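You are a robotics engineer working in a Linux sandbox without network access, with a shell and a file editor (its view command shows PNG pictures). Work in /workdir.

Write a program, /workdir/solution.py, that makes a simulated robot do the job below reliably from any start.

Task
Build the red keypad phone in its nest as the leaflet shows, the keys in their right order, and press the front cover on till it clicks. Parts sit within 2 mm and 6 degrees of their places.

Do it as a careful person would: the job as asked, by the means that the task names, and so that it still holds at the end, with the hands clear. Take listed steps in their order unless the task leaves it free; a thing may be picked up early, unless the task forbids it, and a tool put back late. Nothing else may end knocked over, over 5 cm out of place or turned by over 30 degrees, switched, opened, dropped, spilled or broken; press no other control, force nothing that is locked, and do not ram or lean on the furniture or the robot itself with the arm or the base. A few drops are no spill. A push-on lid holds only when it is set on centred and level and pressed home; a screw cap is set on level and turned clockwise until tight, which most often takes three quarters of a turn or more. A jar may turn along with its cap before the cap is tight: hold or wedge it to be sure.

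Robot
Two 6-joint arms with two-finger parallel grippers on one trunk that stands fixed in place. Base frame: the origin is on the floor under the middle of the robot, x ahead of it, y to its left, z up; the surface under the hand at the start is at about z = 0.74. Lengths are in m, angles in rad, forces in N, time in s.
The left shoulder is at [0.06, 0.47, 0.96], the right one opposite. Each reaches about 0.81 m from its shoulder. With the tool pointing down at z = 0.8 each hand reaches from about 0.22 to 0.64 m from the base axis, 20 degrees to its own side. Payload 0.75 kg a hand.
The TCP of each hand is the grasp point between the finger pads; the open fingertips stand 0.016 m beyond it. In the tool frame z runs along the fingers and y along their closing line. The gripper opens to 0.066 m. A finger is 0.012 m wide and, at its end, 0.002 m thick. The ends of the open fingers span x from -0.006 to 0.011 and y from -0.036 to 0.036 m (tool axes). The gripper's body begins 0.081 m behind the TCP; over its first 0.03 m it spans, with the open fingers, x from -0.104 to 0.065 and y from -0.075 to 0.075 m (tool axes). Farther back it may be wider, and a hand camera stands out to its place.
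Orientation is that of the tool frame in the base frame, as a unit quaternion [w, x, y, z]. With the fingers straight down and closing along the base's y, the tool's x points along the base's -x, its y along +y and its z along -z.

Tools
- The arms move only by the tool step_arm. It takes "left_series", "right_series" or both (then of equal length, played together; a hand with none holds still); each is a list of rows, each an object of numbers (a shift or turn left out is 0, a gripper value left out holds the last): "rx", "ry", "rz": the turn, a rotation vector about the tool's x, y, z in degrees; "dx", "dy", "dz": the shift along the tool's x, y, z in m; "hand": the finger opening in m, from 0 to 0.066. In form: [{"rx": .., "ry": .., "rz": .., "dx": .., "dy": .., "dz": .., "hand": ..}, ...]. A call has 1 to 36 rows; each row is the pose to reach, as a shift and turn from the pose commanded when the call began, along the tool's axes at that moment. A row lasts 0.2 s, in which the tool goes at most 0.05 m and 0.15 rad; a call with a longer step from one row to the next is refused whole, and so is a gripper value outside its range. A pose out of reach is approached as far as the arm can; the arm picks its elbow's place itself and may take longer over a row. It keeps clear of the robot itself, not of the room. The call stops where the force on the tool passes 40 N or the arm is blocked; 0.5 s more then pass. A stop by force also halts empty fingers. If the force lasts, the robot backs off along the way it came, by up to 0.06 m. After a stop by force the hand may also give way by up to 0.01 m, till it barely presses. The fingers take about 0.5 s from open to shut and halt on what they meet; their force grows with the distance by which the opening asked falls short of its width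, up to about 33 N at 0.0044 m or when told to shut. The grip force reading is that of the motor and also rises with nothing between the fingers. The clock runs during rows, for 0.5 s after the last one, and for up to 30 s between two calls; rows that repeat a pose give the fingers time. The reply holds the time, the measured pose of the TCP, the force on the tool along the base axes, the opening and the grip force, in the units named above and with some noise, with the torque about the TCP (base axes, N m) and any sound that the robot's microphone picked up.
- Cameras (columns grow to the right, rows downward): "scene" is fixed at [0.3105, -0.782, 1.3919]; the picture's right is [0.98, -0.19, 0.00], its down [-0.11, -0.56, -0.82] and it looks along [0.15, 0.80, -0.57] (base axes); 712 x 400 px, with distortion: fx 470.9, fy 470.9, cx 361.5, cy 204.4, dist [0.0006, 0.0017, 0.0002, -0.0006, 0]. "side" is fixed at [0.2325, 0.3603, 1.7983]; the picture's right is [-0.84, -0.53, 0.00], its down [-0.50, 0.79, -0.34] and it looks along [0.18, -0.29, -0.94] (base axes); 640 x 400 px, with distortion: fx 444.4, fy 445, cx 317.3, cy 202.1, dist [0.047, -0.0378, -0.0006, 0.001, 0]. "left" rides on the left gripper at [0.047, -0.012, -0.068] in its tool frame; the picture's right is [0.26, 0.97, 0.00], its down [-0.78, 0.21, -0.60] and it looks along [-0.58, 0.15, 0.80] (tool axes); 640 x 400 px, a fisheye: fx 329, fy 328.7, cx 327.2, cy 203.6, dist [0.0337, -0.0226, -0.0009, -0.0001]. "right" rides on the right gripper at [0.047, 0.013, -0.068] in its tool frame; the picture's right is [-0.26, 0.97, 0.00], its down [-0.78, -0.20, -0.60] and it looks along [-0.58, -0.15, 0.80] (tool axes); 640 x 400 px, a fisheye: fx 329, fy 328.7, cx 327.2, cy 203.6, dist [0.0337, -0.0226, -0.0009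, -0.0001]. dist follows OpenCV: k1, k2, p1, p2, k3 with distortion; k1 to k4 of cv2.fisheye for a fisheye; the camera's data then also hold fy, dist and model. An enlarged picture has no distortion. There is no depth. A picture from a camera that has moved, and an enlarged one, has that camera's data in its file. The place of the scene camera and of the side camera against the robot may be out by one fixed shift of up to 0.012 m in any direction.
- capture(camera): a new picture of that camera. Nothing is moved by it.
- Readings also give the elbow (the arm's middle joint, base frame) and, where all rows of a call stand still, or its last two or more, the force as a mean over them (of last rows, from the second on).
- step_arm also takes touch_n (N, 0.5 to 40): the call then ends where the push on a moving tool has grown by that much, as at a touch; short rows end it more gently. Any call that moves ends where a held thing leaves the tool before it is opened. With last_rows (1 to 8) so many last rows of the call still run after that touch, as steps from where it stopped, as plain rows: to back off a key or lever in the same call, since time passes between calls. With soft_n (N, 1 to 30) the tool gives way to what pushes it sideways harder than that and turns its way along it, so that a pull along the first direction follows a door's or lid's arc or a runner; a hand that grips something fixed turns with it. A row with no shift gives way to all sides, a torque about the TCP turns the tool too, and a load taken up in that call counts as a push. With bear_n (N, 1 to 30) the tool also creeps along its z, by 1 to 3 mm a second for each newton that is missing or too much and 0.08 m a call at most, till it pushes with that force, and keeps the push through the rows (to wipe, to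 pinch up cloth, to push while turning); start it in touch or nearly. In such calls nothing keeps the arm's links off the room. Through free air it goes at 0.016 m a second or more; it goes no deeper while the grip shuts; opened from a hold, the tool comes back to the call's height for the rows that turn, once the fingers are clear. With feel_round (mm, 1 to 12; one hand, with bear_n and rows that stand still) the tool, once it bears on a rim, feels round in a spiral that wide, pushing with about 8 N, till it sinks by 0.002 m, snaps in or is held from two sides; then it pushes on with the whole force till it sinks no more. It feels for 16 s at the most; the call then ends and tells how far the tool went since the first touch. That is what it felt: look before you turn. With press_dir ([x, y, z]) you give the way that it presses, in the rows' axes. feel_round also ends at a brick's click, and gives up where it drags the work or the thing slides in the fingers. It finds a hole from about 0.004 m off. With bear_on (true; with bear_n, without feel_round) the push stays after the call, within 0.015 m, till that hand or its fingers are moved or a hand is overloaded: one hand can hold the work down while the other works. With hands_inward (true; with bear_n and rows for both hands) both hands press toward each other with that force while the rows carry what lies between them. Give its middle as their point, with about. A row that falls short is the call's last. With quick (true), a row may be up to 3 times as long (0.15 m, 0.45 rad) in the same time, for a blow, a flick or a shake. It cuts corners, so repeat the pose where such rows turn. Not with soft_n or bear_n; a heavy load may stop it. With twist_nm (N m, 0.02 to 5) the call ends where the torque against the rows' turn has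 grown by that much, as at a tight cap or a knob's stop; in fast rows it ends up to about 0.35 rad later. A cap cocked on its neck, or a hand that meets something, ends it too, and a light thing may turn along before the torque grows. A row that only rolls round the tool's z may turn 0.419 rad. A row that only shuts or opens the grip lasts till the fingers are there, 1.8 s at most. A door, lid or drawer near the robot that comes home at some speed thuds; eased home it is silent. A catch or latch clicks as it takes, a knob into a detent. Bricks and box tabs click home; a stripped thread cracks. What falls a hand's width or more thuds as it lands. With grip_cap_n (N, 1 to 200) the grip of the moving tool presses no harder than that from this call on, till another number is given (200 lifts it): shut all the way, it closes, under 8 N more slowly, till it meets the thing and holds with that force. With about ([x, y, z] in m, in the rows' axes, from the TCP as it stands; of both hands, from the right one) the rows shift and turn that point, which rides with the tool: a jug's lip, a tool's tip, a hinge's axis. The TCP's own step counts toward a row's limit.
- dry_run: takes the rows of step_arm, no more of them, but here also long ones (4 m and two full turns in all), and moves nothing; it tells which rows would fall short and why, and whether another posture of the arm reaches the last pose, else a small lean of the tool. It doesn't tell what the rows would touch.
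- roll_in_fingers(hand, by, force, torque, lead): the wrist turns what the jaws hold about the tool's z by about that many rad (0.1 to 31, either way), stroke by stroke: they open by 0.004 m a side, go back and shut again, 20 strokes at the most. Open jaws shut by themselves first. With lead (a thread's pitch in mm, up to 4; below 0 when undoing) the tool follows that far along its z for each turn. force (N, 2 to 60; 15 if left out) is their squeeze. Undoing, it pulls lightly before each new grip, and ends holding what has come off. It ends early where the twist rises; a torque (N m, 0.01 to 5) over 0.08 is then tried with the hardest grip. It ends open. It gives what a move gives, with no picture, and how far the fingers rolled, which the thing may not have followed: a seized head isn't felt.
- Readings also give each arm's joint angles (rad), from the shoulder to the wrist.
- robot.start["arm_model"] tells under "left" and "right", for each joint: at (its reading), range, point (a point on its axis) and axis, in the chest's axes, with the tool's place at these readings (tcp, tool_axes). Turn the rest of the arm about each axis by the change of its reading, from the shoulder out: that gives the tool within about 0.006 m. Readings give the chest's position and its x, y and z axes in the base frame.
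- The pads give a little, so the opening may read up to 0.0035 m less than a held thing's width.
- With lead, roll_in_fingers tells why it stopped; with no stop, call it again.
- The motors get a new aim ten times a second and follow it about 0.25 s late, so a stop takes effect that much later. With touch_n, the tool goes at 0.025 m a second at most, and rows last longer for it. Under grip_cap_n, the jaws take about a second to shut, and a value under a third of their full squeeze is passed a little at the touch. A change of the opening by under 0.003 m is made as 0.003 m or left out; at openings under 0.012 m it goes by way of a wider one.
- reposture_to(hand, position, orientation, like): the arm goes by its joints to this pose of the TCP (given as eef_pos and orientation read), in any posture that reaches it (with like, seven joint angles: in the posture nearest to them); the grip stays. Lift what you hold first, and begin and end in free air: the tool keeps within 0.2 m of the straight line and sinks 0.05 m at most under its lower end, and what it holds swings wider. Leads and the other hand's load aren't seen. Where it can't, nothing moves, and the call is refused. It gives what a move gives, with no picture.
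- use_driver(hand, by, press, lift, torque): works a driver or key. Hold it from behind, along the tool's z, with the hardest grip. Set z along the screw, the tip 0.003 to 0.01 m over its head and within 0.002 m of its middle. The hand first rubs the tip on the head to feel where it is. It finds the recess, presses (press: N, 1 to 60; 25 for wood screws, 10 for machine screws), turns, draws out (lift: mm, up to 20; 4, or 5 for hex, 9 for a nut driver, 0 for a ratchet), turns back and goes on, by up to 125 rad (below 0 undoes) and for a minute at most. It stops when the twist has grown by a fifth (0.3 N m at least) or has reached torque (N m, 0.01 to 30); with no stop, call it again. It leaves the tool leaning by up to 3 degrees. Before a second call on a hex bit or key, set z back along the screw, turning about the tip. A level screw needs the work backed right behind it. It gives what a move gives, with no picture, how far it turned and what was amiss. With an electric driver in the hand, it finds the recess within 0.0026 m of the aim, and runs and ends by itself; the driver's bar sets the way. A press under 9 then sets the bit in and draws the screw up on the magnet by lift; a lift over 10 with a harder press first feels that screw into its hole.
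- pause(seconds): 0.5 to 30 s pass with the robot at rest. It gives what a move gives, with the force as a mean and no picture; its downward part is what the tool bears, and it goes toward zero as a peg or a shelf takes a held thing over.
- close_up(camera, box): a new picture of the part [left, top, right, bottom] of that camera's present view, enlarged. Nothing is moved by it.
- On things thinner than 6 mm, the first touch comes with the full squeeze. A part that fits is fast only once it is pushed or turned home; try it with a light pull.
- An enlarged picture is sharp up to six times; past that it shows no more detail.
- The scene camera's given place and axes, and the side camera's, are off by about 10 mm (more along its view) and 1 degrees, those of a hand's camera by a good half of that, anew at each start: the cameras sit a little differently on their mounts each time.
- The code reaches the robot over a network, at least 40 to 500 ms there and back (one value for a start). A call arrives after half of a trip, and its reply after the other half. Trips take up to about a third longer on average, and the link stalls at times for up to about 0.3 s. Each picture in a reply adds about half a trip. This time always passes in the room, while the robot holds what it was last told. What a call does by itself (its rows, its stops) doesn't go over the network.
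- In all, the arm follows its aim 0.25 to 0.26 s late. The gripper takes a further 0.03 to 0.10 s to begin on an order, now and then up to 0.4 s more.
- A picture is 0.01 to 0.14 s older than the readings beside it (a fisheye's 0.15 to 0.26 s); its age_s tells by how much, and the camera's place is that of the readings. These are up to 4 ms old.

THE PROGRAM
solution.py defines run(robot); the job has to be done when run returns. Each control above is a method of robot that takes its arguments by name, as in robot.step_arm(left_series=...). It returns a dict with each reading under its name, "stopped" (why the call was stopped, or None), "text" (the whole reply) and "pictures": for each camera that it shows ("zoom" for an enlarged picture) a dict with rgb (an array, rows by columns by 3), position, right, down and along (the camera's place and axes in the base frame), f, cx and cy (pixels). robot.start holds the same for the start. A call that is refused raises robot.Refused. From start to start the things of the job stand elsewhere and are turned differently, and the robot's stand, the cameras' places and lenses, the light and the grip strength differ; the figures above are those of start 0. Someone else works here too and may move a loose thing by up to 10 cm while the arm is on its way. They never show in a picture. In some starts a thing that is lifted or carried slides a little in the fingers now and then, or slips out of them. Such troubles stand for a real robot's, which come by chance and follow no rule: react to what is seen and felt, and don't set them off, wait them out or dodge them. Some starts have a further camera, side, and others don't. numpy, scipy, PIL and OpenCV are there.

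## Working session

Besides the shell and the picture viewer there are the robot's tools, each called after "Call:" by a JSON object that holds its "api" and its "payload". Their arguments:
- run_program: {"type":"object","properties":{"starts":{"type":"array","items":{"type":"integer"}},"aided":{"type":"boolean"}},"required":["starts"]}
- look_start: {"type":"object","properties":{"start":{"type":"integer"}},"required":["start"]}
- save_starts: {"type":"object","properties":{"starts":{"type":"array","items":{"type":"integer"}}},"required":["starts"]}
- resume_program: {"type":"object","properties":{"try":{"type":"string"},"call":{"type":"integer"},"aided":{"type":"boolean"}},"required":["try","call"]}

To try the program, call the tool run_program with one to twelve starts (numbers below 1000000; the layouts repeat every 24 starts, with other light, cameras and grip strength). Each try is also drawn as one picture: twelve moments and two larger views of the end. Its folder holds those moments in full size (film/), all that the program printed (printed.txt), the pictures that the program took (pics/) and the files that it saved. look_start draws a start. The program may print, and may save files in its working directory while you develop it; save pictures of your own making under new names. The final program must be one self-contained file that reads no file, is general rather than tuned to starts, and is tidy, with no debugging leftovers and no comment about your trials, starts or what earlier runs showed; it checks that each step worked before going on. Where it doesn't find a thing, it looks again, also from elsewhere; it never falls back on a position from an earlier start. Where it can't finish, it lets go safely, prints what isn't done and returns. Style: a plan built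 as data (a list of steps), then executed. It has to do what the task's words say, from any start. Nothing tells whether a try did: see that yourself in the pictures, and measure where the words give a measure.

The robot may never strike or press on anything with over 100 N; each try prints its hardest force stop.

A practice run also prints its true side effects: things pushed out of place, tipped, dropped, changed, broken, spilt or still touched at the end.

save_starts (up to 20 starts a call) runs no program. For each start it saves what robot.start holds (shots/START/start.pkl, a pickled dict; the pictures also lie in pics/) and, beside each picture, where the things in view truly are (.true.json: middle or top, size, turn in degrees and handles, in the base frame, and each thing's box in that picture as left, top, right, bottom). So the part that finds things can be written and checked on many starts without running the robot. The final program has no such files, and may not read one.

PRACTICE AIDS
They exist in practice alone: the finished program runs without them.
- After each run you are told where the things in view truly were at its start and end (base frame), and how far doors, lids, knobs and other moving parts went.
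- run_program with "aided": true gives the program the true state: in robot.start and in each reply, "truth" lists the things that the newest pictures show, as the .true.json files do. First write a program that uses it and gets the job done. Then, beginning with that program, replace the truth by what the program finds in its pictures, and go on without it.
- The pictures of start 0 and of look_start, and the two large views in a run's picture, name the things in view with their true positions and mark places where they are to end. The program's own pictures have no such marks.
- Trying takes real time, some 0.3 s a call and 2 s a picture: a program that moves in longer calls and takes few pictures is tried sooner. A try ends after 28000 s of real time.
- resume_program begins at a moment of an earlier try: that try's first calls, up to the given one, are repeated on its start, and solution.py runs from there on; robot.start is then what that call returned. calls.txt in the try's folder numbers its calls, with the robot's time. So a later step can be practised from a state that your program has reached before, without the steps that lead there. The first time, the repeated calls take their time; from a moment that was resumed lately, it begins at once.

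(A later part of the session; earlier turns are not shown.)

```bash
cd /workdir; cat src/4_arm.py
```

```text
# ---------------------------------------------------------------- free space

FLOOR_PLAN = (np.array([0.1, -0.75]), np.array([1.0, 0.75]))
PLAN_CELL = 1 * MM
RACK_HEIGHT = 0.011
LEAFLET_SLOPE = 2.6
PLATFORM_CELLS = 75
PLATFORM_HEIGHT = 0.1


class Terrain:
    """Heights over a grid that lies in the x-y plane of a frame."""

    def __init__(self, frame, low, cell, heights):
        self.to_local, self.low, self.cell, self.heights = inverse(frame), low, cell, heights

    def cells(self, points):
        local = carry(self.to_local, points)
        index = np.clip((local[..., :2] - self.low) / self.cell, 0, np.array(self.heights.shape) - 1).astype(int)
        return (index[..., 0], index[..., 1]), local[..., 2]

    def at(self, points):
        return self.heights[self.cells(points)[0]]

    def gaps(self, points):
        index, heights = self.cells(points)
        return heights - self.heights[index]

    def add_box(self, shape, place):
        grid = np.meshgrid(*(np.linspace(-0.5, 0.5, 2 + int(size / self.cell * 1.5)) * size for size in shape.size))
        index, heights = self.cells(carry(place, np.reshape(grid, (3, -1)).T + shape.middle))
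        np.maximum.at(self.heights, index, heights)


def relief_of(shape, place):
    """The heights of a shape that lies level, in fine detail."""
    cell, low = 0.2 * MM, np.array([-0.056, -0.091])
    heights = np.full(np.round(-2 * low / cell).astype(int), -1, np.float32)
    layers = [slab.rings(level) for slab in shape.slabs
              for level in ([slab.top] if slab.top_outline is None else np.linspace(slab.bottom, slab.top, 5))]
    for rings in sorted(layers, key=lambda rings: rings[0][0, 2]):
        cv2.fillPoly(heights, [np.int32(np.round(((ring[:, :2] - low) / cell - 0.5) * 16)[:, ::-1]) for ring in rings],
                     float(rings[0][0, 2]), cv2.LINE_8, 4)
    return Terrain(place, low, cell, heights)


def widened(mask, width):
    return cv2.dilate(np.uint8(mask), np.ones((2 * round(width / PLAN_CELL) + 1,) * 2, np.uint8)) > 0


class Table:
    """Where the pictures have shown bare mat, and what stands in the hands' way."""

    def __init__(self, height):
        self.height = height
        size = tuple(np.round((FLOOR_PLAN[1] - FLOOR_PLAN[0]) / PLAN_CELL).astype(int))
        self.bare, self.seen, self.nest = (np.zeros(size, bool) for _ in range(3))
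        self.leaflet = np.zeros(size, np.float32)
        self.clutter = self.terrain(np.full(size, 0.03, np.float32))

    def terrain(self, heights):
        return Terrain(pose(None, UP * self.height), FLOOR_PLAN[0], PLAN_CELL, heights)

    def height_under(self, shape, place):
        """The table's height as a part that touches it shows it best, else as the nest does."""
        lowest = carry(place, shape.corners)[:, 2].min()
        return lowest if lowest < self.height + 2.5 * MM else self.height

    def footprint(self, shape, place):
        mask = np.zeros(self.bare.shape, np.uint8)
        cells = np.int32((carry(place, shape.corners)[:, :2] - FLOOR_PLAN[0]) / PLAN_CELL)
        return cv2.fillConvexPoly(mask, cv2.convexHull(cells[:, ::-1].copy()), 1) > 0

    def note(self, picture, steepest=50 * DEG):
        """Add a picture and return the cells that it shows.

        Mat once seen stays bare, unless a thing shows up well away from all known things.
        """
        rows, columns = np.ogrid[:picture.size[1], :picture.size[0]]
        right, down = (columns - picture.centre[0]) / picture.focal, (rows - picture.centre[1]) / picture.focal
        slopes = -picture.camera[2, :3]
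        steep = slopes[0] * right + slopes[1] * down + slopes[2] > np.cos(steepest) * np.sqrt(right ** 2 + down ** 2 + 1)
        marks = np.uint8((1 + (hues_in(picture) == MAT)) * (steep & ~hidden_in(picture)))
        seen = inverse(picture.camera) @ pose(None, [*(FLOOR_PLAN[0] + PLAN_CELL / 2), self.height])
        lens = np.array([[picture.focal, 0, picture.centre[0]], [0, picture.focal, picture.centre[1]], [0, 0, 1]])
        marks = cv2.warpPerspective(marks, lens @ (seen[:3, [1, 0, 3]] * (PLAN_CELL, PLAN_CELL, 1)),
                                    self.bare.shape[::-1], flags=cv2.INTER_NEAREST | cv2.WARP_INVERSE_MAP)
        covered = marks == 1
        new = cv2.erode(np.uint8(covered & ~widened(~self.bare, 0.016)), np.ones((3, 3), np.uint8))
        self.bare = (self.bare | (marks == 2)) & ~(covered & widened(new, 0.018))
        self.seen |= marks > 0
        return marks > 0

    def redraw(self, pictures):
        """Forget what was known and go by these pictures."""
        self.bare[:] = self.seen[:] = False
        for picture in pictures:
            self.note(picture.arm.posed(picture))

    def find_leaflet(self, nest):
        """Whatever covers a wide area beyond the nest's middle is taken to rise steeply from its near edge."""
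        self.nest = self.footprint(NEST, nest)
        covered = np.uint8(~self.bare & self.seen & ~widened(self.nest, 0.02))[::4, ::4].copy()
        covered[:int((nest[0, 3] - FLOOR_PLAN[0][0]) / PLAN_CELL / 4)] = 0
        wide = cv2.morphologyEx(covered, cv2.MORPH_OPEN, np.ones((13, 41), np.uint8))
        behind = np.cumsum(np.maximum.accumulate(cv2.dilate(wide, np.ones((3, 9), np.uint8)), axis=0), axis=0)
        self.leaflet = cv2.resize(np.float32(behind * 4 * PLAN_CELL * LEAFLET_SLOPE), self.bare.shape[::-1],
                                  interpolation=cv2.INTER_NEAREST)
        self.furnish([])

    def ground(self, things):
        """The heights of everything but the nest, given the (shape, pose) pairs of the loose parts."""
        racks = cv2.GaussianBlur(np.float32(~self.bare & ~widened(self.nest, 0.006)), (0, 0), 1.0)
        ground = self.terrain(np.maximum(np.clip(racks * 1.4 - 0.2, 0, 1) * np.float32(RACK_HEIGHT), self.leaflet))
        ground.heights[:PLATFORM_CELLS] = PLATFORM_HEIGHT
        for shape, place in things:
            ground.add_box(shape, place)
        return ground

    def furnish(self, things):
        """Set the heights that moves through free air keep away from."""
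        heights = np.maximum(self.ground(things).heights, (self.nest | ~self.seen) * np.float32(0.024))
        self.clutter = self.terrain(cv2.dilate(heights, np.ones((17, 17), np.uint8)))

    def may_hold(self, shape, taken, with_nest):
        """A test for the points at which a shape's middle may lie, apart from these (shape, pose) pairs."""
        free = (self.leaflet == 0) & self.seen & (with_nest | ~widened(self.nest, 0.004))
        free[:PLATFORM_CELLS + 20] = False
        mask = widened(~self.bare & free, max(0.012, 0.8 * shape.radius)) & widened(free, 0.008)
        for other in taken:
            mask &= ~self.footprint(*other)
        return self.terrain(mask).at

    def open_spots(self, radius, near, things):
        """Points near another, each with bare mat this far round it."""
        free = self.bare & (self.ground(things).heights < 0.5 * MM) & ~self.nest
        room = cv2.distanceTransform(np.uint8(free), cv2.DIST_L2, 3)[::10, ::10] * PLAN_CELL
        spots = FLOOR_PLAN[0] + 10 * PLAN_CELL * np.argwhere(room > min(radius, 0.9 * room.max()))
        chosen = []
        for spot in spots[np.argsort(np.linalg.norm(spots - near, axis=1))]:
            if len(chosen) < 3 and all(np.linalg.norm(spot - other) > 0.05 for other in chosen):
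                chosen.append(spot)
        return [np.append(spot, self.height) for spot in chosen]


def box_points(x, y, z):
    """Points on the edges of a box."""
    grid = np.array(list(itertools.product(range(4), repeat=3)))
    grid = grid[np.isin(grid, (0, 3)).sum(axis=1) >= 2]
    low, high = np.array([x, y, z]).T
    return low + (high - low) * grid / 3


@functools.lru_cache(64)
def finger_points(opening, backs=(0, 2, 5, 10, 18, 30), margin=0.0):
    """Points round the fingers, in rings so many mm behind their tips."""
    rings = [np.column_stack([finger_section(back, side, opening, margin) * MM, np.full(4, TIP[2] - back * MM)])
             for back in backs for side in (1, -1)]
    return np.vstack([ring + (np.roll(ring, -1, 0) - ring) * share for ring in rings for share in (0, 0.25, 0.5, 0.75)])


PALM = np.vstack([box_points((-0.104, 0.03), (-0.035, 0.035), (-0.15, -0.081)),
                  box_points((-0.03, 0.03), (-0.075, 0.075), (-0.11, -0.081)),
                  box_points((0.035, 0.068), (-0.035, 0.035), (-0.11, -0.064)),
                  box_points((-0.03, 0.03), (-0.04, 0.04), (-0.22, -0.15))])
OPEN_HAND = np.vstack([PALM, finger_points(0.066, (0, 30))[np.arange(64) % 16 < 4], [TIP]])


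# ---------------------------------------------------------------- the arms

CAMERA_MOUNT = {
    side: pose(turn(turn_vector(np.array([[0.256 * sign, 0.967, 0.0],
                                          [-0.776, 0.204 * sign, -0.597],
                                          [-0.578, 0.152 * sign, 0.802]]).T)),
               [0.047, -0.0125 * sign, -0.068])
    for side, sign in (("left", 1), ("right", -1))}
WIDE_OPEN = 0.066
JOINT_SIGNS = {"left": np.array([-1.0, 1, 1, -1, 1, -1]), "right": np.ones(6)}
JOINT_EFFORT = np.array([2.0, 2.0, 1.5, 0.7, 1.0, 0.5])

# A joint sticks while its command is within a band about the point where it just bears its
# load, and creeps toward that point meanwhile.
STICK = np.array([0.16, 0.5, 0.53, 0.16, 0.25, 0.18]) * DEG
STICK_PER_METRE = np.array([0.0, 1.4, 0.0, 0.0, 0.0, 0.0]) * DEG
SAG = np.array([0.0, 0.0, 0.33, 0.0, 0.09, 0.0]) * DEG
SAG_PER_METRE = np.array([0.0, 2.9, 0.0, 0.0, 0.0, 0.0]) * DEG
CREEP_GAIN = np.array([2.0, 6.0, 2.5, 1.0, 1.0, 1.0])


class Arm:
    """One arm with its camera: its calibration, its commands and its last reading."""

    def __init__(self, robot, side, table):
        self.robot, self.side, self.table = robot, side, table
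        self.lens = robot.start["pictures"][side]
        self.offsets = np.zeros(6)
        self.mount = CAMERA_MOUNT[side]
        self.load = np.zeros((0, 3))
        self.take(robot.start)
        self.lose_aim()

    def take(self, reply):
        self.reply = reply
        read = pose(from_quaternion(reply[self.side + "_orientation"]), reply[self.side + "_eef_pos"])
        self.read_joints = joints_at(self.side, read)
        self.opening = reply[self.side + "_opening"]

    def lose_aim(self):
        """Guess the command from the reading, till the next absolute move sets it."""
        self.aim = self.aim_for(self.joints)
        self.aim_known = False

    @property
    def joints(self):
        return self.read_joints + self.offsets

    @property
    def tool(self):
        return tool_at(self.side, self.joints)

    def solve(self, tool, slack=0.0):
        """The joints for a tool pose, or None where it is out of reach."""
        joints = joints_at(self.side, tool)
        return joints if in_range(joints, slack) and in_range(joints - self.offsets) else None

    def aim_for(self, joints, urge=0.0):
        """The command at which the arm rests with these true joint angles, pulling this far toward a side."""
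        tool, _, points = chain(self.side, joints)
        lever = np.linalg.norm(((points[3] + tool[:3, 3]) / 2 - points[0])[:2])
        stick = 0.95 * (STICK + STICK_PER_METRE * lever)
        return joints - self.offsets - SAG - SAG_PER_METRE * lever + np.clip(urge, -stick, stick)

    def play(self, aims, opening=None, **options):
        """Run commands, one a row."""
        for first in range(0, len(aims), 30):
            batch = aims[first:first + 30]
            start = tool_at(self.side, self.aim)
            rows = []
            for aim in batch:
                step = difference(start, tool_at(self.side, aim)) / [1, 1, 1, DEG, DEG, DEG]
                rows.append(dict(zip(("dx", "dy", "dz", "rx", "ry", "rz"), step.round(6).tolist())))
                if opening is not None:
                    rows[-1]["hand"] = float(np.clip(opening, 0, WIDE_OPEN))
            self.take(self.robot.step_arm(**{self.side + "_series": rows}, **options))
            self.aim = batch[-1]
            if self.reply["stopped"] or any("out of reach" in key for key in self.reply):
                self.lose_aim()
                raise Stopped("the %s arm stopped: %s" % (self.side, self.reply["stopped"] or "out of reach"))

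    def rows_to(self, aims, pace=1.0, last=None):
        """The way through these commands, cut into rows that the robot accepts."""
        rows, last = [], self.aim if last is None else last
        for aim in aims:
            count = 1
            while True:
                part = [last + (aim - last) * (i + 1) / count for i in range(count)]
                tools = [tool_at(self.side, joints) for joints in [last] + part]
                steps = np.array([difference(a, b) for a, b in zip(tools, tools[1:])])
                size = max(np.linalg.norm(steps[:, :3], axis=1).max() / 0.04,
                           np.linalg.norm(steps[:, 3:], axis=1).max() / 0.14,
                           np.abs(aim - last).max() / count / 0.18) / pace
                if size <= 1:
                    break
                count = max(count + 1, int(count * size))
            rows, last = rows + part, aim
        return rows

    def fix_aim(self):
        """Repeat the command as an absolute move, after which it is known exactly."""
        tool = tool_at(self.side, self.aim)
        like = np.insert(self.aim * JOINT_SIGNS[self.side], 2, 0.0)
        self.take(self.robot.reposture_to(hand=self.side, position=tool[:3, 3].tolist(),
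                                          orientation=to_quaternion(tool[:3, :3]), like=like.tolist()))
        self.aim_known = True

    def clearance(self, joints):
        """The least gap under the hand and its load."""
        return self.table.clutter.gaps(carry(tool_at(self.side, joints), np.vstack([OPEN_HAND, self.load]))).min()

    def raised(self, joints, height):
        """A posture with the tool higher by so much, drawn back as far as the reach demands."""
        tool = tool_at(self.side, joints)
        inward = unit((SHOULDER[self.side] - tool[:3, 3]) * (1, 1, 0))
        for back in np.arange(0.2, 1.5, 0.3) * height:
            lifted = self.solve(shifted(tool, UP * height + inward * back))
            if lifted is not None:
                return lifted
        return joints - np.array([0, 2 * height, 0, 0, 0, 0])

    def route(self, goal):
        """Postures that lead to the goal with the most room that there is to be had."""
        start, best = self.joints, None
        enough = min(0.02, self.clearance(start), self.clearance(goal)) - 0.002
        for height in (0.0, 0.03, 0.06, 0.1, 0.16, 0.24):
            way = [self.raised(start, height), self.raised(goal, height), goal] if height else [goal]
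            room = min(self.clearance(a + (b - a) * share) for a, b in zip([start] + way, way)
                       for share in np.linspace(0, 1, 3 + int(np.abs(b - a).max() / 0.06)))
            if room >= enough:
                return way
            if best is None or room > best[0]:
                best = room, way
        if best[0] < min(enough, 0) - 0.02:
            raise Trouble("no free way for the %s hand" % self.side)
        return best[1]

    def go(self, goal, opening=None):
        """Move through free air to a posture."""
        way = self.route(goal)
        aims = [self.aim_for(joints, joints - before) for joints, before in zip(way, [self.joints] + way)]
        self.play(self.rows_to(aims, 0.6 if len(self.load) else 1.0), opening)
        if not self.aim_known:
            self.fix_aim()

    def follow(self, way, opening=None, pace=0.25):
        """Go through nearby postures, after taking up the slack of the joints that have to move."""
        present = self.joints
        urge = CREEP_GAIN * (way[-1] - present)
        taut = self.rows_to([self.aim_for(present, 0.8 * CREEP_GAIN * (way[0] - present))])
        self.play(taut + self.rows_to([self.aim_for(joints, urge) for joints in way], pace, taut[-1]), opening)

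    def slide(self, goal, opening=None):
        """Move the tool in a straight line to a pose."""
        start = self.tool
        step = difference(start, goal)
        count = 1 + int(np.linalg.norm(step[:3]) / 0.01)
        self.follow([joints_at(self.side, start @ twist(step * (i + 1) / count)) for i in range(count)], opening)

    def miss(self, goal, point):
        """How far a point that rides with the tool, and the tool's turn, are from the goal's."""
        tool = self.tool
        return np.concatenate([carry(goal, point) - carry(tool, point), turn_vector(goal[:3, :3] @ tool[:3, :3].T)])

    def settle(self, goal, point, sideways, upward, angle=DEG, tries=20):
        """Correct the command till the point is that near its goal, and return what is still missing."""
        joints = joints_at(self.side, goal)
        weights = np.repeat([1, sideways / angle], 3)
        ease = np.array([1, 0.5, 1, 0.7, 0.7, 1])
        slopes = weights[:, None] * jacobian(self.side, joints, carry(goal, point)) * ease
        solver = ease[:, None] * np.linalg.solve(slopes.T @ slopes + 1e-5 * np.eye(6), slopes.T) * weights
        learnt = np.zeros(6)
        for done in range(tries):
            miss = self.miss(goal, point)
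            if max(np.linalg.norm(miss[:2]) / sideways, abs(miss[2]) / upward,
                   np.linalg.norm(miss[3:] * (0.6, 0.6, 1)) / angle) < 1 + 1.5 * (done / tries) ** 2:
                break
            step = solver @ (miss * (1, 1, 1, 0.5, 0.5, 0.7))
            self.play(self.rows_to([self.aim_for(joints, CREEP_GAIN * step) + learnt]))
            learnt = np.clip(learnt + np.clip(0.5 * step, -0.1 * DEG, 0.1 * DEG), -DEG, DEG)
        return self.miss(goal, point)

    def swing(self, point, rise):
        """Raise or lower a point that rides with the tool by the shoulder alone; the other joints stick meanwhile."""
        joints = self.joints
        joints[1] += rise / jacobian(self.side, joints, carry(self.tool, point))[2, 1]
        self.follow([joints], pace=0.12)

    def land(self, goal, point, height, gate, sideways, angle):
        """Sink from a height to a goal where something will stop the tool, and return how far above it that was.

        The point keeps to the shoulder's arc, which is laid to pass right over the goal at the height of the gate.
        """
        arc = jacobian(self.side, joints_at(self.side, goal), carry(goal, point))[:3, 1]
        above = shifted(goal, UP * gate + arc / arc[2] * (height - gate))
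        if abs(self.miss(above, point)[2]) > 3 * MM:
            self.slide(above)
        self.settle(above, point, sideways, 1.2 * MM, angle)
        for press in (3.5 * MM, 7 * MM):
            self.swing(point, self.miss(goal, point)[2] - press)
            if self.miss(goal, point)[2] > -0.7 * MM:
                break
        return -self.miss(goal, point)[2]

    def relax(self):
        """Stop pressing, without moving."""
        self.play([self.aim_for(self.joints, np.array([0, -0.3 * DEG, 0, 0, 0, 0]))] * 2)

    def grip(self, opening, **options):
        """Work the fingers while the arm's command stays as it is."""
        self.play([self.aim] * 2, opening, **options)

    def photo(self, point=None, radius=0.0):
        """An enlarged picture of a ball about a point, or of the whole view."""
        self.take(self.robot.pause(seconds=0.5))
        tool, (height, width) = self.tool, self.lens["rgb"].shape[:2]
        camera, box = tool @ self.mount, np.array([0.5 * width - 0.55 * height, 0, 0.5 * width + 0.55 * height, height])
        if point is not None:
            seen = carry(inverse(camera), point)
            aside = np.hypot(seen[0], seen[1]) + 1e-9
            centre = self.lens["f"] * np.arctan2(aside, seen[2]) * seen[:2] / aside + (self.lens["cx"], self.lens["cy"])
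            half = np.clip(self.lens["f"] * np.arctan(radius / np.linalg.norm(seen)), 40, height / 2)
            centre = np.clip(centre, half, (width - half, height - half))
            box = np.concatenate([centre - half, centre + half])
        shot = self.robot.close_up(camera=self.side, box=[int(edge) for edge in box])["pictures"]["zoom"]
        picture = Picture(np.asarray(shot["rgb"], np.uint8), shot["f"], np.array([shot["cx"], shot["cy"]]), camera)
        picture.arm, picture.read_joints, picture.opening = self, self.read_joints, self.opening
        return self.posed(picture)

    def posed(self, picture):
        """A picture of this arm's camera, placed by the calibration as it is now."""
        tool = tool_at(self.side, picture.read_joints + self.offsets)
        picture.camera, picture.hiding = tool @ self.mount, [(fingers_shape(picture.opening, 0, 65, 0.7), tool)]
        return picture

    def viewpoint(self, point, distance, toward=UP, spin=None):
        """A posture whose camera sees a point from about this direction, between the open fingers."""
        postures, present = [], self.joints
        gaze = unit(carry(inverse(self.mount), TIP + (0.005, 0, 0)))
        to_tool = pose(about_x(np.pi) @ turn(np.cross(gaze, UP))) @ inverse(self.mount)
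        for slant, bearing in [(0, 0)] + list(itertools.product((13, 26, 39, 50), range(0, 360, 30))):
            aside = about_z(bearing * DEG) @ about_y(slant * DEG)
            off = np.arccos(np.clip(aside[:, 2] @ unit(toward), -1, 1))
            for roll, farther in itertools.product(np.arange(0, 360, 24) * DEG, (1.0, 1.3)):
                camera = pose(aside @ about_z(roll), point + aside[:, 2] * distance * farther)
                joints = self.solve(camera @ to_tool, 0.08)
                if joints is not None:
                    cost = 4 * off + 3 * (farther - 1) + 0.25 * JOINT_EFFORT @ np.abs(joints - present) + 0.3 * abs(joints[3])
                    postures.append((cost + (0 if spin is None else abs(joints[5] - spin)), len(postures), joints))
        for _, _, joints in sorted(postures):
            if self.clearance(joints) > 0.015:
                return joints
        raise Trouble("the %s camera cannot be brought to look there" % self.side)

    def look(self, point, distance, radius, toward=UP, spin=None):
        self.go(self.viewpoint(point, distance, toward, spin), WIDE_OPEN)
        return self.photo(point, radius)

    def park(self):
        outward = 0.25 if self.side == "left" else -0.25
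        self.go(np.array([outward, -0.55, 2.25, 0.0, 1.3, np.clip(self.joints[5], -1.5, 1.5)]))


# ---------------------------------------------------------------- calibration

OFFSET_DOUBT = np.array([1.5, 0.7, 0.7, 4.0, 2.5, 2.0]) * DEG
MOUNT_DOUBT = np.array([7 * MM] * 3 + [1.2 * DEG] * 3)
NEST_DOUBT = np.array([0.1, 0.1, 0.01, 0.05 * DEG, 0.05 * DEG, 1.0])


class Calibration:
    """The joints' offsets, the cameras' mounts and the nest's pose, from sights of the fingers and the nest."""

    def __init__(self, arms):
        self.arms, self.sights = arms, []
        self.numbers = np.zeros(12 * len(arms) + 6)
        self.doubt = np.concatenate([OFFSET_DOUBT, MOUNT_DOUBT] * len(arms) + [NEST_DOUBT])
        self.nest_guess, self.has_nest = np.eye(4), False

    def guess_nest(self, seen, height):
        self.nest_guess, self.has_nest = pose(about_z(yaw_of(seen)), [seen[0, 3], seen[1, 3], height]), True

    @property
    def nest(self):
        return self.nest_guess @ twist(self.numbers[-6:])

    def of_arm(self, arm, numbers):
        first = 12 * self.arms.index(arm)
        return numbers[first:first + 6], CAMERA_MOUNT[arm.side] @ twist(numbers[first + 6:first + 12])

    def misses(self, numbers):
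        result = [numbers / self.doubt]
        for arm, joints, seen, weight in self.sights:
            offsets, mount = self.of_arm(arm, numbers)
            thing = np.eye(4) if joints is None else (
                inverse(tool_at(arm.side, joints + offsets)) @ self.nest_guess @ twist(numbers[-6:]))
            result.append(weight @ difference(seen, inverse(mount) @ thing))
        return np.concatenate(result)

    def add(self, arm, picture, estimate, of_nest):
        seen = inverse(picture.camera) @ estimate.pose
        self.sights.append((arm, picture.read_joints if of_nest else None, seen,
                            np.linalg.cholesky(np.linalg.inv(estimate.covariance)).T))
        self.numbers = least_squares(self.misses, self.numbers, x_scale=self.doubt, loss="soft_l1", f_scale=2.5,
                                     max_nfev=12).x
        for each in self.arms:
            each.offsets, each.mount = self.of_arm(each, self.numbers)

    def add_fingers(self, arm):
        """Picture the fingers, half shut and open, to learn where the camera sits on the hand."""
        shifts = np.array(list(itertools.product((-0.016, -0.005, 0.005, 0.016), repeat=3)))
        for opening in (0.028, WIDE_OPEN):
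            arm.grip(opening)
            picture, tool = arm.photo(carry(arm.tool, TIP / 2), 0.05), arm.tool
            fingers, roots = fingers_shape(arm.opening, 0, 32), fingers_shape(arm.opening, 28, 65, 1.0)

            def fit_from(start, doubt, finest):
                picture.hiding = [(roots, start)]
                return fit(picture, fingers, Estimate(start, spread(0.01, 1.5 * DEG if finest > 1 else 0.1)), (),
                           spread(0.1 * MM, 0.3 * DEG), finest, Estimate(start, spread(doubt, 0)))

            best = max((fit_from(tool @ pose(None, shift), 0.006, 5) for shift in shifts), key=lambda e: e.score)
            best = fit_from(fit_from(best.pose, 2 * MM, 1).pose, 0.5 * MM, 1)
            if best.score < 0.55:
                return False
            self.add(arm, picture, best, of_nest=False)
            shifts = shifts[:1] * 0
        return True
```

```bash
cd /workdir; cat src/2_models.py | sed -n 1,279p; cat src/8_run.py
```

```text
# ---------------------------------------------------------------- shapes (given in mm)

COLOURS = {"mat": (66, 150, 153), "white": (228, 226, 212), "dark": (52, 52, 54), "red": (185, 48, 52),
           "green": (52, 130, 72), "blue": (62, 105, 200), "yellow": (232, 180, 60),
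           "grey": (170, 170, 165), "navy": (35, 48, 66)}
CORNERS = ((1, 1), (-1, 1), (-1, -1), (1, -1))
WALL_SHADE = 0.62


def rect(width, length, x=0.0, y=0.0, radius=0.0):
    arc = np.linspace(0, 1, 5) if radius else [0]
    return np.array([(x + a * (width / 2 - radius) + radius * np.cos((k + t) * np.pi / 2),
                      y + b * (length / 2 - radius) + radius * np.sin((k + t) * np.pi / 2))
                     for k, (a, b) in enumerate(CORNERS) for t in arc])


def span(x0, x1, y0, y1):
    return rect(abs(x1 - x0), abs(y1 - y0), (x0 + x1) / 2, (y0 + y1) / 2)


def disc(diameter, x=0.0, y=0.0, count=16):
    angles = np.arange(count) * 2 * np.pi / count
    return np.column_stack([x + diameter / 2 * np.cos(angles), y + diameter / 2 * np.sin(angles)])


def oval(x, y, half_width, half_height):
    ring = disc(2, count=14) * (half_width, half_height) + (x, y)
    return np.vstack([ring, ring[:1]]).ravel()


def stroke(numbers, width):
    """The outline of a pen stroke through x, y, x, y, ..."""
    line = np.reshape(numbers, (-1, 2))
    along = np.gradient(line, axis=0)
    across = along[:, ::-1] * (1, -1) / np.linalg.norm(along, axis=1, keepdims=True) * width / 2
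    return np.vstack([line + across, (line - across)[::-1]])


@dataclass
class Slab:
    """An outline drawn up from one height to another, tapering if it has another outline on top."""
    colour: str
    bottom: float
    top: float
    outline: np.ndarray
    holes: tuple = ()
    top_outline: np.ndarray = None
    shade: float = 1.0
    trust: float = 1.0

    def rings(self, height):
        outline = self.outline
        if self.top_outline is not None:
            outline = outline + (self.top_outline - outline) * (height - self.bottom) / (self.top - self.bottom)
        loops = [outline] + [hole[::-1] for hole in self.holes]
        return [np.column_stack([loop, np.full(len(loop), height)]) * MM for loop in loops]


def print_on(colour, height, outline, **options):
    return Slab(colour, height, height, np.array(outline, float), **options)


def guides(colour, bottom, top, x, y, width, length, arm, chamfer, shade=1.0):
    """The four chamfered corners of a pocket."""
    slabs, thick = [], 1.6
    for a, b in CORNERS:
        def block(x0, x1, y0, y1):
            return span(x + a * (width / 2 + x0), x + a * (width / 2 + x1),
                        y + b * (length / 2 + y0), y + b * (length / 2 + y1))
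        slabs += [Slab(colour, bottom, top, block(0, thick, -arm, thick), (), block(chamfer, thick, -arm, thick), shade),
                  Slab(colour, bottom, top, block(-arm, 0, 0, thick), (), block(-arm, 0, chamfer, thick), shade)]
    return slabs


class Shape:
    """A stack of slabs, as faces to paint and edges to look for. Its origin is the middle of its foot."""

    def __init__(self, size, slabs, lettered=False):
        self.size, self.slabs, self.lettered = np.array(size) * MM, slabs, lettered
        self.middle = UP * self.size[2] / 2
        self.radius = np.linalg.norm(self.size) / 2
        self.corners = np.array(list(itertools.product((-0.5, 0.5), (-0.5, 0.5), (0, 1)))) * self.size
        self.colours = np.array([np.array(COLOURS[slab.colour]) * slab.shade * shade
                                 for slab in slabs for shade in (1, WALL_SHADE)], np.float32)
        levels = sorted({height for slab in slabs for height in (slab.bottom, slab.top)})
        self.caps = [(slab.rings(slab.bottom), slab.rings(slab.top)) for slab in slabs]
        pieces, whole = [], []
        for index, slab in enumerate(slabs):
            cuts = [height for height in levels if slab.bottom <= height <= slab.top]
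            pieces += [(index, quad) for low, high in zip(cuts, cuts[1:]) for quad in self.quads(slab, low, high)]
            whole += [(index, quad) for quad in self.quads(slab, slab.bottom, slab.top)]
        self.piece_slab, self.pieces = map(np.array, zip(*pieces))
        self.wall_slab, self.walls = map(np.array, zip(*whole))
        lengths = [len(ring) for rings, _ in self.caps for ring in rings]
        self.previous_wall = np.concatenate([np.roll(np.arange(end - length, end), 1)
                                             for end, length in zip(np.cumsum(lengths), lengths)])
        self.wall_trust = np.array([slab.trust for slab in slabs])[self.wall_slab]

    @staticmethod
    def quads(slab, low, high):
        return [quad for below, above in zip(slab.rings(low), slab.rings(high))
                for quad in np.stack([below, np.roll(below, -1, 0), np.roll(above, -1, 0), above], axis=1)]


def assembled(frame, things):
    """One shape, in a frame, of (shape, pose) pairs that lie level in it."""
    slabs = []
    for shape, place in things:
        local = inverse(frame) @ place
        height = round(local[2, 3] / MM, 2)

        def moved(outline):
            return None if outline is None else outline @ local[:2, :2].T + local[:2, 3] / MM

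        slabs += [Slab(slab.colour, round(slab.bottom + height, 2), round(slab.top + height, 2), moved(slab.outline),
                       tuple(map(moved, slab.holes)), moved(slab.top_outline), slab.shade, slab.trust)
                  for slab in shape.slabs]
    return Shape(things[0][0].size / MM, slabs)


NEST_TOP, SHELL_FLOOR, SHELL_RIM, BOARD_SEAT, BOARD_TOP = 8.3, 1.3, 5.7, 7.1, 1.2
PINS = ((18, 54), (-18, 54), (21, -56), (-21, -56))


def nest_shape():
    top, tall = NEST_TOP, NEST_TOP + 5
    slabs = [Slab("white", 0, top, rect(100, 170.2, radius=1.5)),
             print_on("yellow", top, [(-9.9, 70.5), (9.9, 70.5), (0, 83.1)]),
             Slab("white", top, tall, span(-28.1, 28.1, -62.5, -68.4), (), span(-28.1, 28.1, -64.9, -68.4))]
    for a, b in CORNERS:
        slabs += [Slab("grey", top, top + 2.2, disc(8, a * 42.3, b * 76.4)),
                  print_on("dark", top + 2.2, disc(2.7, a * 42.3, b * 76.4, 12)),
                  Slab("white", top, tall, span(a * 28.1, a * 34.3, b * 46.7, b * 68.4), (),
                       span(a * 30.6, a * 34.3, b * 46.7, b * 68.4))]
    slabs += [Slab("white", top, tall, span(a * 12.2, a * 28.1, 62.5, 68.4), (), span(a * 12.2, a * 28.1, 64.9, 68.4))
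              for a in (1, -1)]
    return Shape((100, 170, top), slabs)


def shell_shape():
    floor, inside = SHELL_FLOOR, rect(53.05, 121.3, radius=4.4)
    slabs = [Slab("red", 0, floor, inside, shade=0.8, trust=0),
             Slab("red", 0, SHELL_RIM, rect(56.3, 124.65, radius=6), (inside,)),
             Slab("red", 2, SHELL_RIM, span(-7, 7, 62.3, 65.7))]
    for a in (-1, 0, 1):
        slabs += [Slab("yellow", floor, 4.6, rect(2, 2, a * 6, 8.8)),
                  print_on("red", floor, rect(14.8, 1, -10.5, 34 + a * 3.5), shade=0.4)]
    for x, y in PINS:
        slabs += [Slab("red", floor, BOARD_SEAT, disc(5.1, x, y), shade=0.9),
                  Slab("red", BOARD_SEAT, 9.9, disc(2.4, x, y, 10), trust=0.5),
                  Slab("red", 9.9, 12, disc(2.4, x, y, 10), (), disc(0.6, x, y, 10), trust=0)]
    for pocket in ((0, -18, 34.7, 50.7, 6), (-10.5, 34, 20.7, 14.7, 4), (14.5, 34, 10.7, 10.7, 4)):
        slabs += guides("red", floor, 4, *pocket, chamfer=1, shade=0.9)
    return Shape((56, 124, SHELL_RIM), slabs)


def cover_shape():
    outline, inside, window = rect(55.9, 123.9, radius=6), rect(52.8, 120.8, radius=4.4), span(-20.2, 20.2, 15.1, 43)
    return Shape((56, 124, 8), [
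        Slab("red", 0, 7.7, outline, (inside,)),
        Slab("dark", 0, 7.7, inside, (inside * 0.99,), trust=0),
        Slab("red", 7.7, 8, outline, (span(-21.85, 21.85, -52, 3.8), window)),
        print_on("dark", 8, span(-24.3, 24.2, 6.7, 46.5), holes=(window,)),
        *(print_on("dark", 8, rect(11.3, 0.9, 0, 52.3 + a * 1.8)) for a in (-1, 0, 1))])


def battery_shape():
    return Shape((34, 50, 5.5), [
        Slab("dark", 0, 5.5, rect(34, 50, radius=1.6)),
        print_on("white", 5.5, span(-16.4, 16.4, -24.45, 18)),
        print_on("blue", 5.5, span(-16.4, 16.4, -10.1, -2.6)),
        print_on("grey", 5.5, span(-10.3, 10.5, -20.5, -13.6), shade=0.8, trust=0),
        *(print_on("yellow", 5.5, rect(4.2, 4.6, a * 6.1, 21.8)) for a in (-1, 0, 1))])


def board_shape():
    top = BOARD_TOP
    return Shape((50, 118, top), [
        Slab("green", 0, top, rect(50.5, 118.9, radius=3.8), tuple(disc(2.9, x, y, 10) for x, y in PINS)),
        print_on("white", top, span(-23.45, 23.45, -52.1, 4.1)),
        print_on("yellow", top, span(-8, 8, 9, 12.5)),
        *(print_on("grey", top, disc(5.5, a * 14, -2 - b * 11)) for a in (-1, 0, 1) for b in range(5)),
        *guides("white", top, 3.2, 0, 27, 42.7, 34.7, 6, 0.7),
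        *guides("white", top, 3.2, 0, 52.4, 14.7, 6.7, 2.5, 0.7)])


def display_shape():
    return Shape((42, 34, 3.5), [
        Slab("white", 0, 3.5, rect(41.75, 33.75, radius=0.6)),
        print_on("navy", 3.5, span(-19.35, 19.35, -10.85, 15.4)),
        print_on("yellow", 3.5, span(-8.45, 8.45, -16.45, -12.3))])


def frame_shape():
    return Shape((49, 64, 2.4), [
        Slab("dark", 0, 2.4, span(-24.65, 24.65, -32, -24.15), (disc(3.2, 21, -29, 12), disc(3.2, -21, -29, 12)), shade=1.3),
        *(Slab("dark", 0, 2.4, span(a * 20.85, a * 24.65, -24.15, 32), (), span(a * 22, a * 24.65, -24.15, 32), 1.2)
          for a in (1, -1)),
        *(Slab("dark", 0, 2.4, rect(41.8, 1.05, 0, -13.57 + 11.02 * k)) for k in range(4)),
        Slab("dark", 0, 2.4, span(-20.9, 20.9, 29.95, 32))])


SIX = (1.3, 1.5, 0.85, 2.2, 0.1, 2.4, -0.95, 1.9, -1.45, 0.5, -1.45, -0.9, -1, -2.1, 0, -2.48,
       1, -2.1, 1.4, -1, 1.05, -0.1, 0.1, 0.28, -1, -0.2)
HANDSET = (1.55, [(-3.7, -1.65, -2.65, 0.75), (-2.9, 0.88, 2.9, 0.88), (2.65, 0.75, 3.7, -1.65)])
GLYPHS = {  # the pen's width and its strokes
    "1": (1.0, [(0.1, 2.8, 0.1, -2.5), (-1.85, -2.45, 2, -2.45), (-1.85, 1.45, -0.1, 2.45)]),
    "2": (1.0, [(-1.45, 1.15, -1.05, 2.05, 0, 2.35, 1, 2.05, 1.3, 1.2, 0.85, 0.25, -0.9, -1.25, -1.55, -2.3),
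                (-2.05, -2.42, 1.92, -2.42)]),
    "3": (1.0, [(-1.45, 1.25, -1, 2.1, 0, 2.35, 1, 2.05, 1.25, 1.2, 0.8, 0.3, -0.65, 0),
                (0, 0, 1.05, -0.45, 1.42, -1.3, 1.05, -2.15, 0, -2.47, -1.05, -2.15, -1.5, -1.3)]),
    "4": (0.95, [(0.87, 2.8, 0.87, -2.85), (-2.25, -1.28, 2.15, -1.28), (-1.8, -1.1, 0.6, 2.6)]),
    "5": (1.0, [(1.7, 2.38, -1.35, 2.38), (-1.2, 2.8, -1.4, -0.35),
                (-1.1, -0.1, 0.2, 0.42, 1.15, 0, 1.48, -1, 1.05, -2.05, 0, -2.43, -1, -2.15, -1.5, -1.45)]),
    "6": (1.0, [SIX]),
    "7": (1.05, [(-2, 2.3, 1.88, 2.3), (1.45, 2.1, 0.3, 0.3, -0.4, -1.4, -0.6, -2.85)]),
    "8": (1.0, [oval(0, 1.28, 1.3, 1.12), oval(0, -1.2, 1.47, 1.25)]),
    "9": (1.0, [-np.array(SIX) - 0.04]),
    "0": (1.0, [oval(-0.07, 0, 1.45, 2.45)]),
    "*": (0.7, [(-0.07, -0.75, -0.07 + 1.55 * np.sin(k * 72 * DEG), -0.75 + 1.55 * np.cos(k * 72 * DEG))
                for k in range(5)]),
    "#": (0.58, [(-1.55, -2.85, -0.35, 2.75), (0.35, -2.85, 1.55, 2.75),
                 (-1.95, 0.88, 2.15, 0.88), (-2.15, -1.08, 1.98, -1.08)]),
    "call": HANDSET,
    "OK": (0.8, [oval(-2.05, 0, 1.65, 1.73), (0.93, 2, 0.93, -2.08), (1.2, -0.5, 3.7, 2), (2.1, 0.1, 3.8, -2.08)]),
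    "end": HANDSET}
KEY_GROUNDS = {"call": "green", "OK": "dark", "end": "red"}


def row_shape(keys):
    top = 6.2
    slabs = [Slab("white", 0, 3, rect(41, 9, radius=1.2))]
    for x, key in zip((-14, 0, 14), keys):
        slabs.append(Slab("white", 3, top, rect(13, 9, x, 0, 1.5)))
        if key in KEY_GROUNDS:
            slabs.append(print_on(KEY_GROUNDS[key], top, rect(11.6, 7.55, x, 0, 0.8), shade=1.25))
        width, strokes = GLYPHS[key]
        slabs += [print_on("white" if key in KEY_GROUNDS else "dark", top, stroke(line, width) + (x, 0), trust=0.7)
                  for line in strokes]
    return Shape((41, 9, top), slabs, lettered=keys[0] not in KEY_GROUNDS)


def capped_shape(size, colour, outline, cap_colour, cap, trust=1.0):
    return Shape(size, [Slab(colour, 0, size[2], outline, trust=trust), print_on(cap_colour, size[2], cap)])


def finger_section(back, side, opening, margin=0.0):
    """A finger's cross-section, so many mm behind its tip, in the tool's x and y."""
    inner, middle = opening / MM / 2 - 0.2, TIP[0] / MM
    return span(middle - 5 - 0.368 * back - margin, middle + 5 + 0.199 * back + margin,
                side * (inner + 0.103 * back - margin), side * (inner + 1.45 + 0.448 * back + margin))


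def fingers_shape(opening, near, far, margin=0.0):
    """Both fingers in the tool's frame, between two distances behind their tips."""
    tip = TIP[2] / MM
    return Shape((30, 60, 30), [
        Slab("dark", tip - far, tip - near + margin, finger_section(far, side, opening, margin), (),
             finger_section(near, side, opening, margin), 0.8) for side in (1, -1)])


NEST = nest_shape()
SHAPES = {
    "back shell": shell_shape(),
    "motor": capped_shape((10, 10, 5), "white", disc(9.6, count=24), "blue", disc(7.56, count=24), 0.25),
    "speaker": capped_shape((20, 14, 5), "dark", rect(19.65, 13.8, radius=3), "white", rect(15.1, 9, radius=3)),
    "battery": battery_shape(),
    "board": board_shape(),
    "earpiece": capped_shape((14, 6, 3.5), "dark", rect(13.6, 5.7, radius=1), "yellow", rect(12.7, 4.9, radius=0.6)),
    "display": display_shape(),
    "key frame": frame_shape(),
    "call row": row_shape(("call", "OK", "end")),
    "row 123": row_shape("123"),
    "row 456": row_shape("456"),
    "row 789": row_shape("789"),
    "row *0#": row_shape("*0#"),
    "front cover": cover_shape()}


# ---------------------------------------------------------------- pressing

def press_home(place, step):
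    raise Trouble("not written")


# ---------------------------------------------------------------- the job

def is_done(place, step):
    return step.part in (place.seated if isinstance(step, Seat) else place.pressed)


def carry_out(place, step):
    if isinstance(step, Seat):
        Handling(place, step).advance()
    else:
        press_home(place, step)


def work(place):
    """Always go on with the first step that is not done: a part that has left its seat comes up again."""
    while step := next((step for step in PLAN if not is_done(place, step)), None):
        carry_out(place, step)


def run(robot):
    place = Workplace(robot)
    try:
        for side in place.arms:
            place.calibrate(side)
        place.survey()
        work(place)
    except (Trouble, robot.Refused) as trouble:
        print("Stopped: %s. Not done: %s." % (trouble, ", ".join(step.part for step in PLAN if not is_done(place, step))))
    for arm in place.arms.values():
        arm.park()
```

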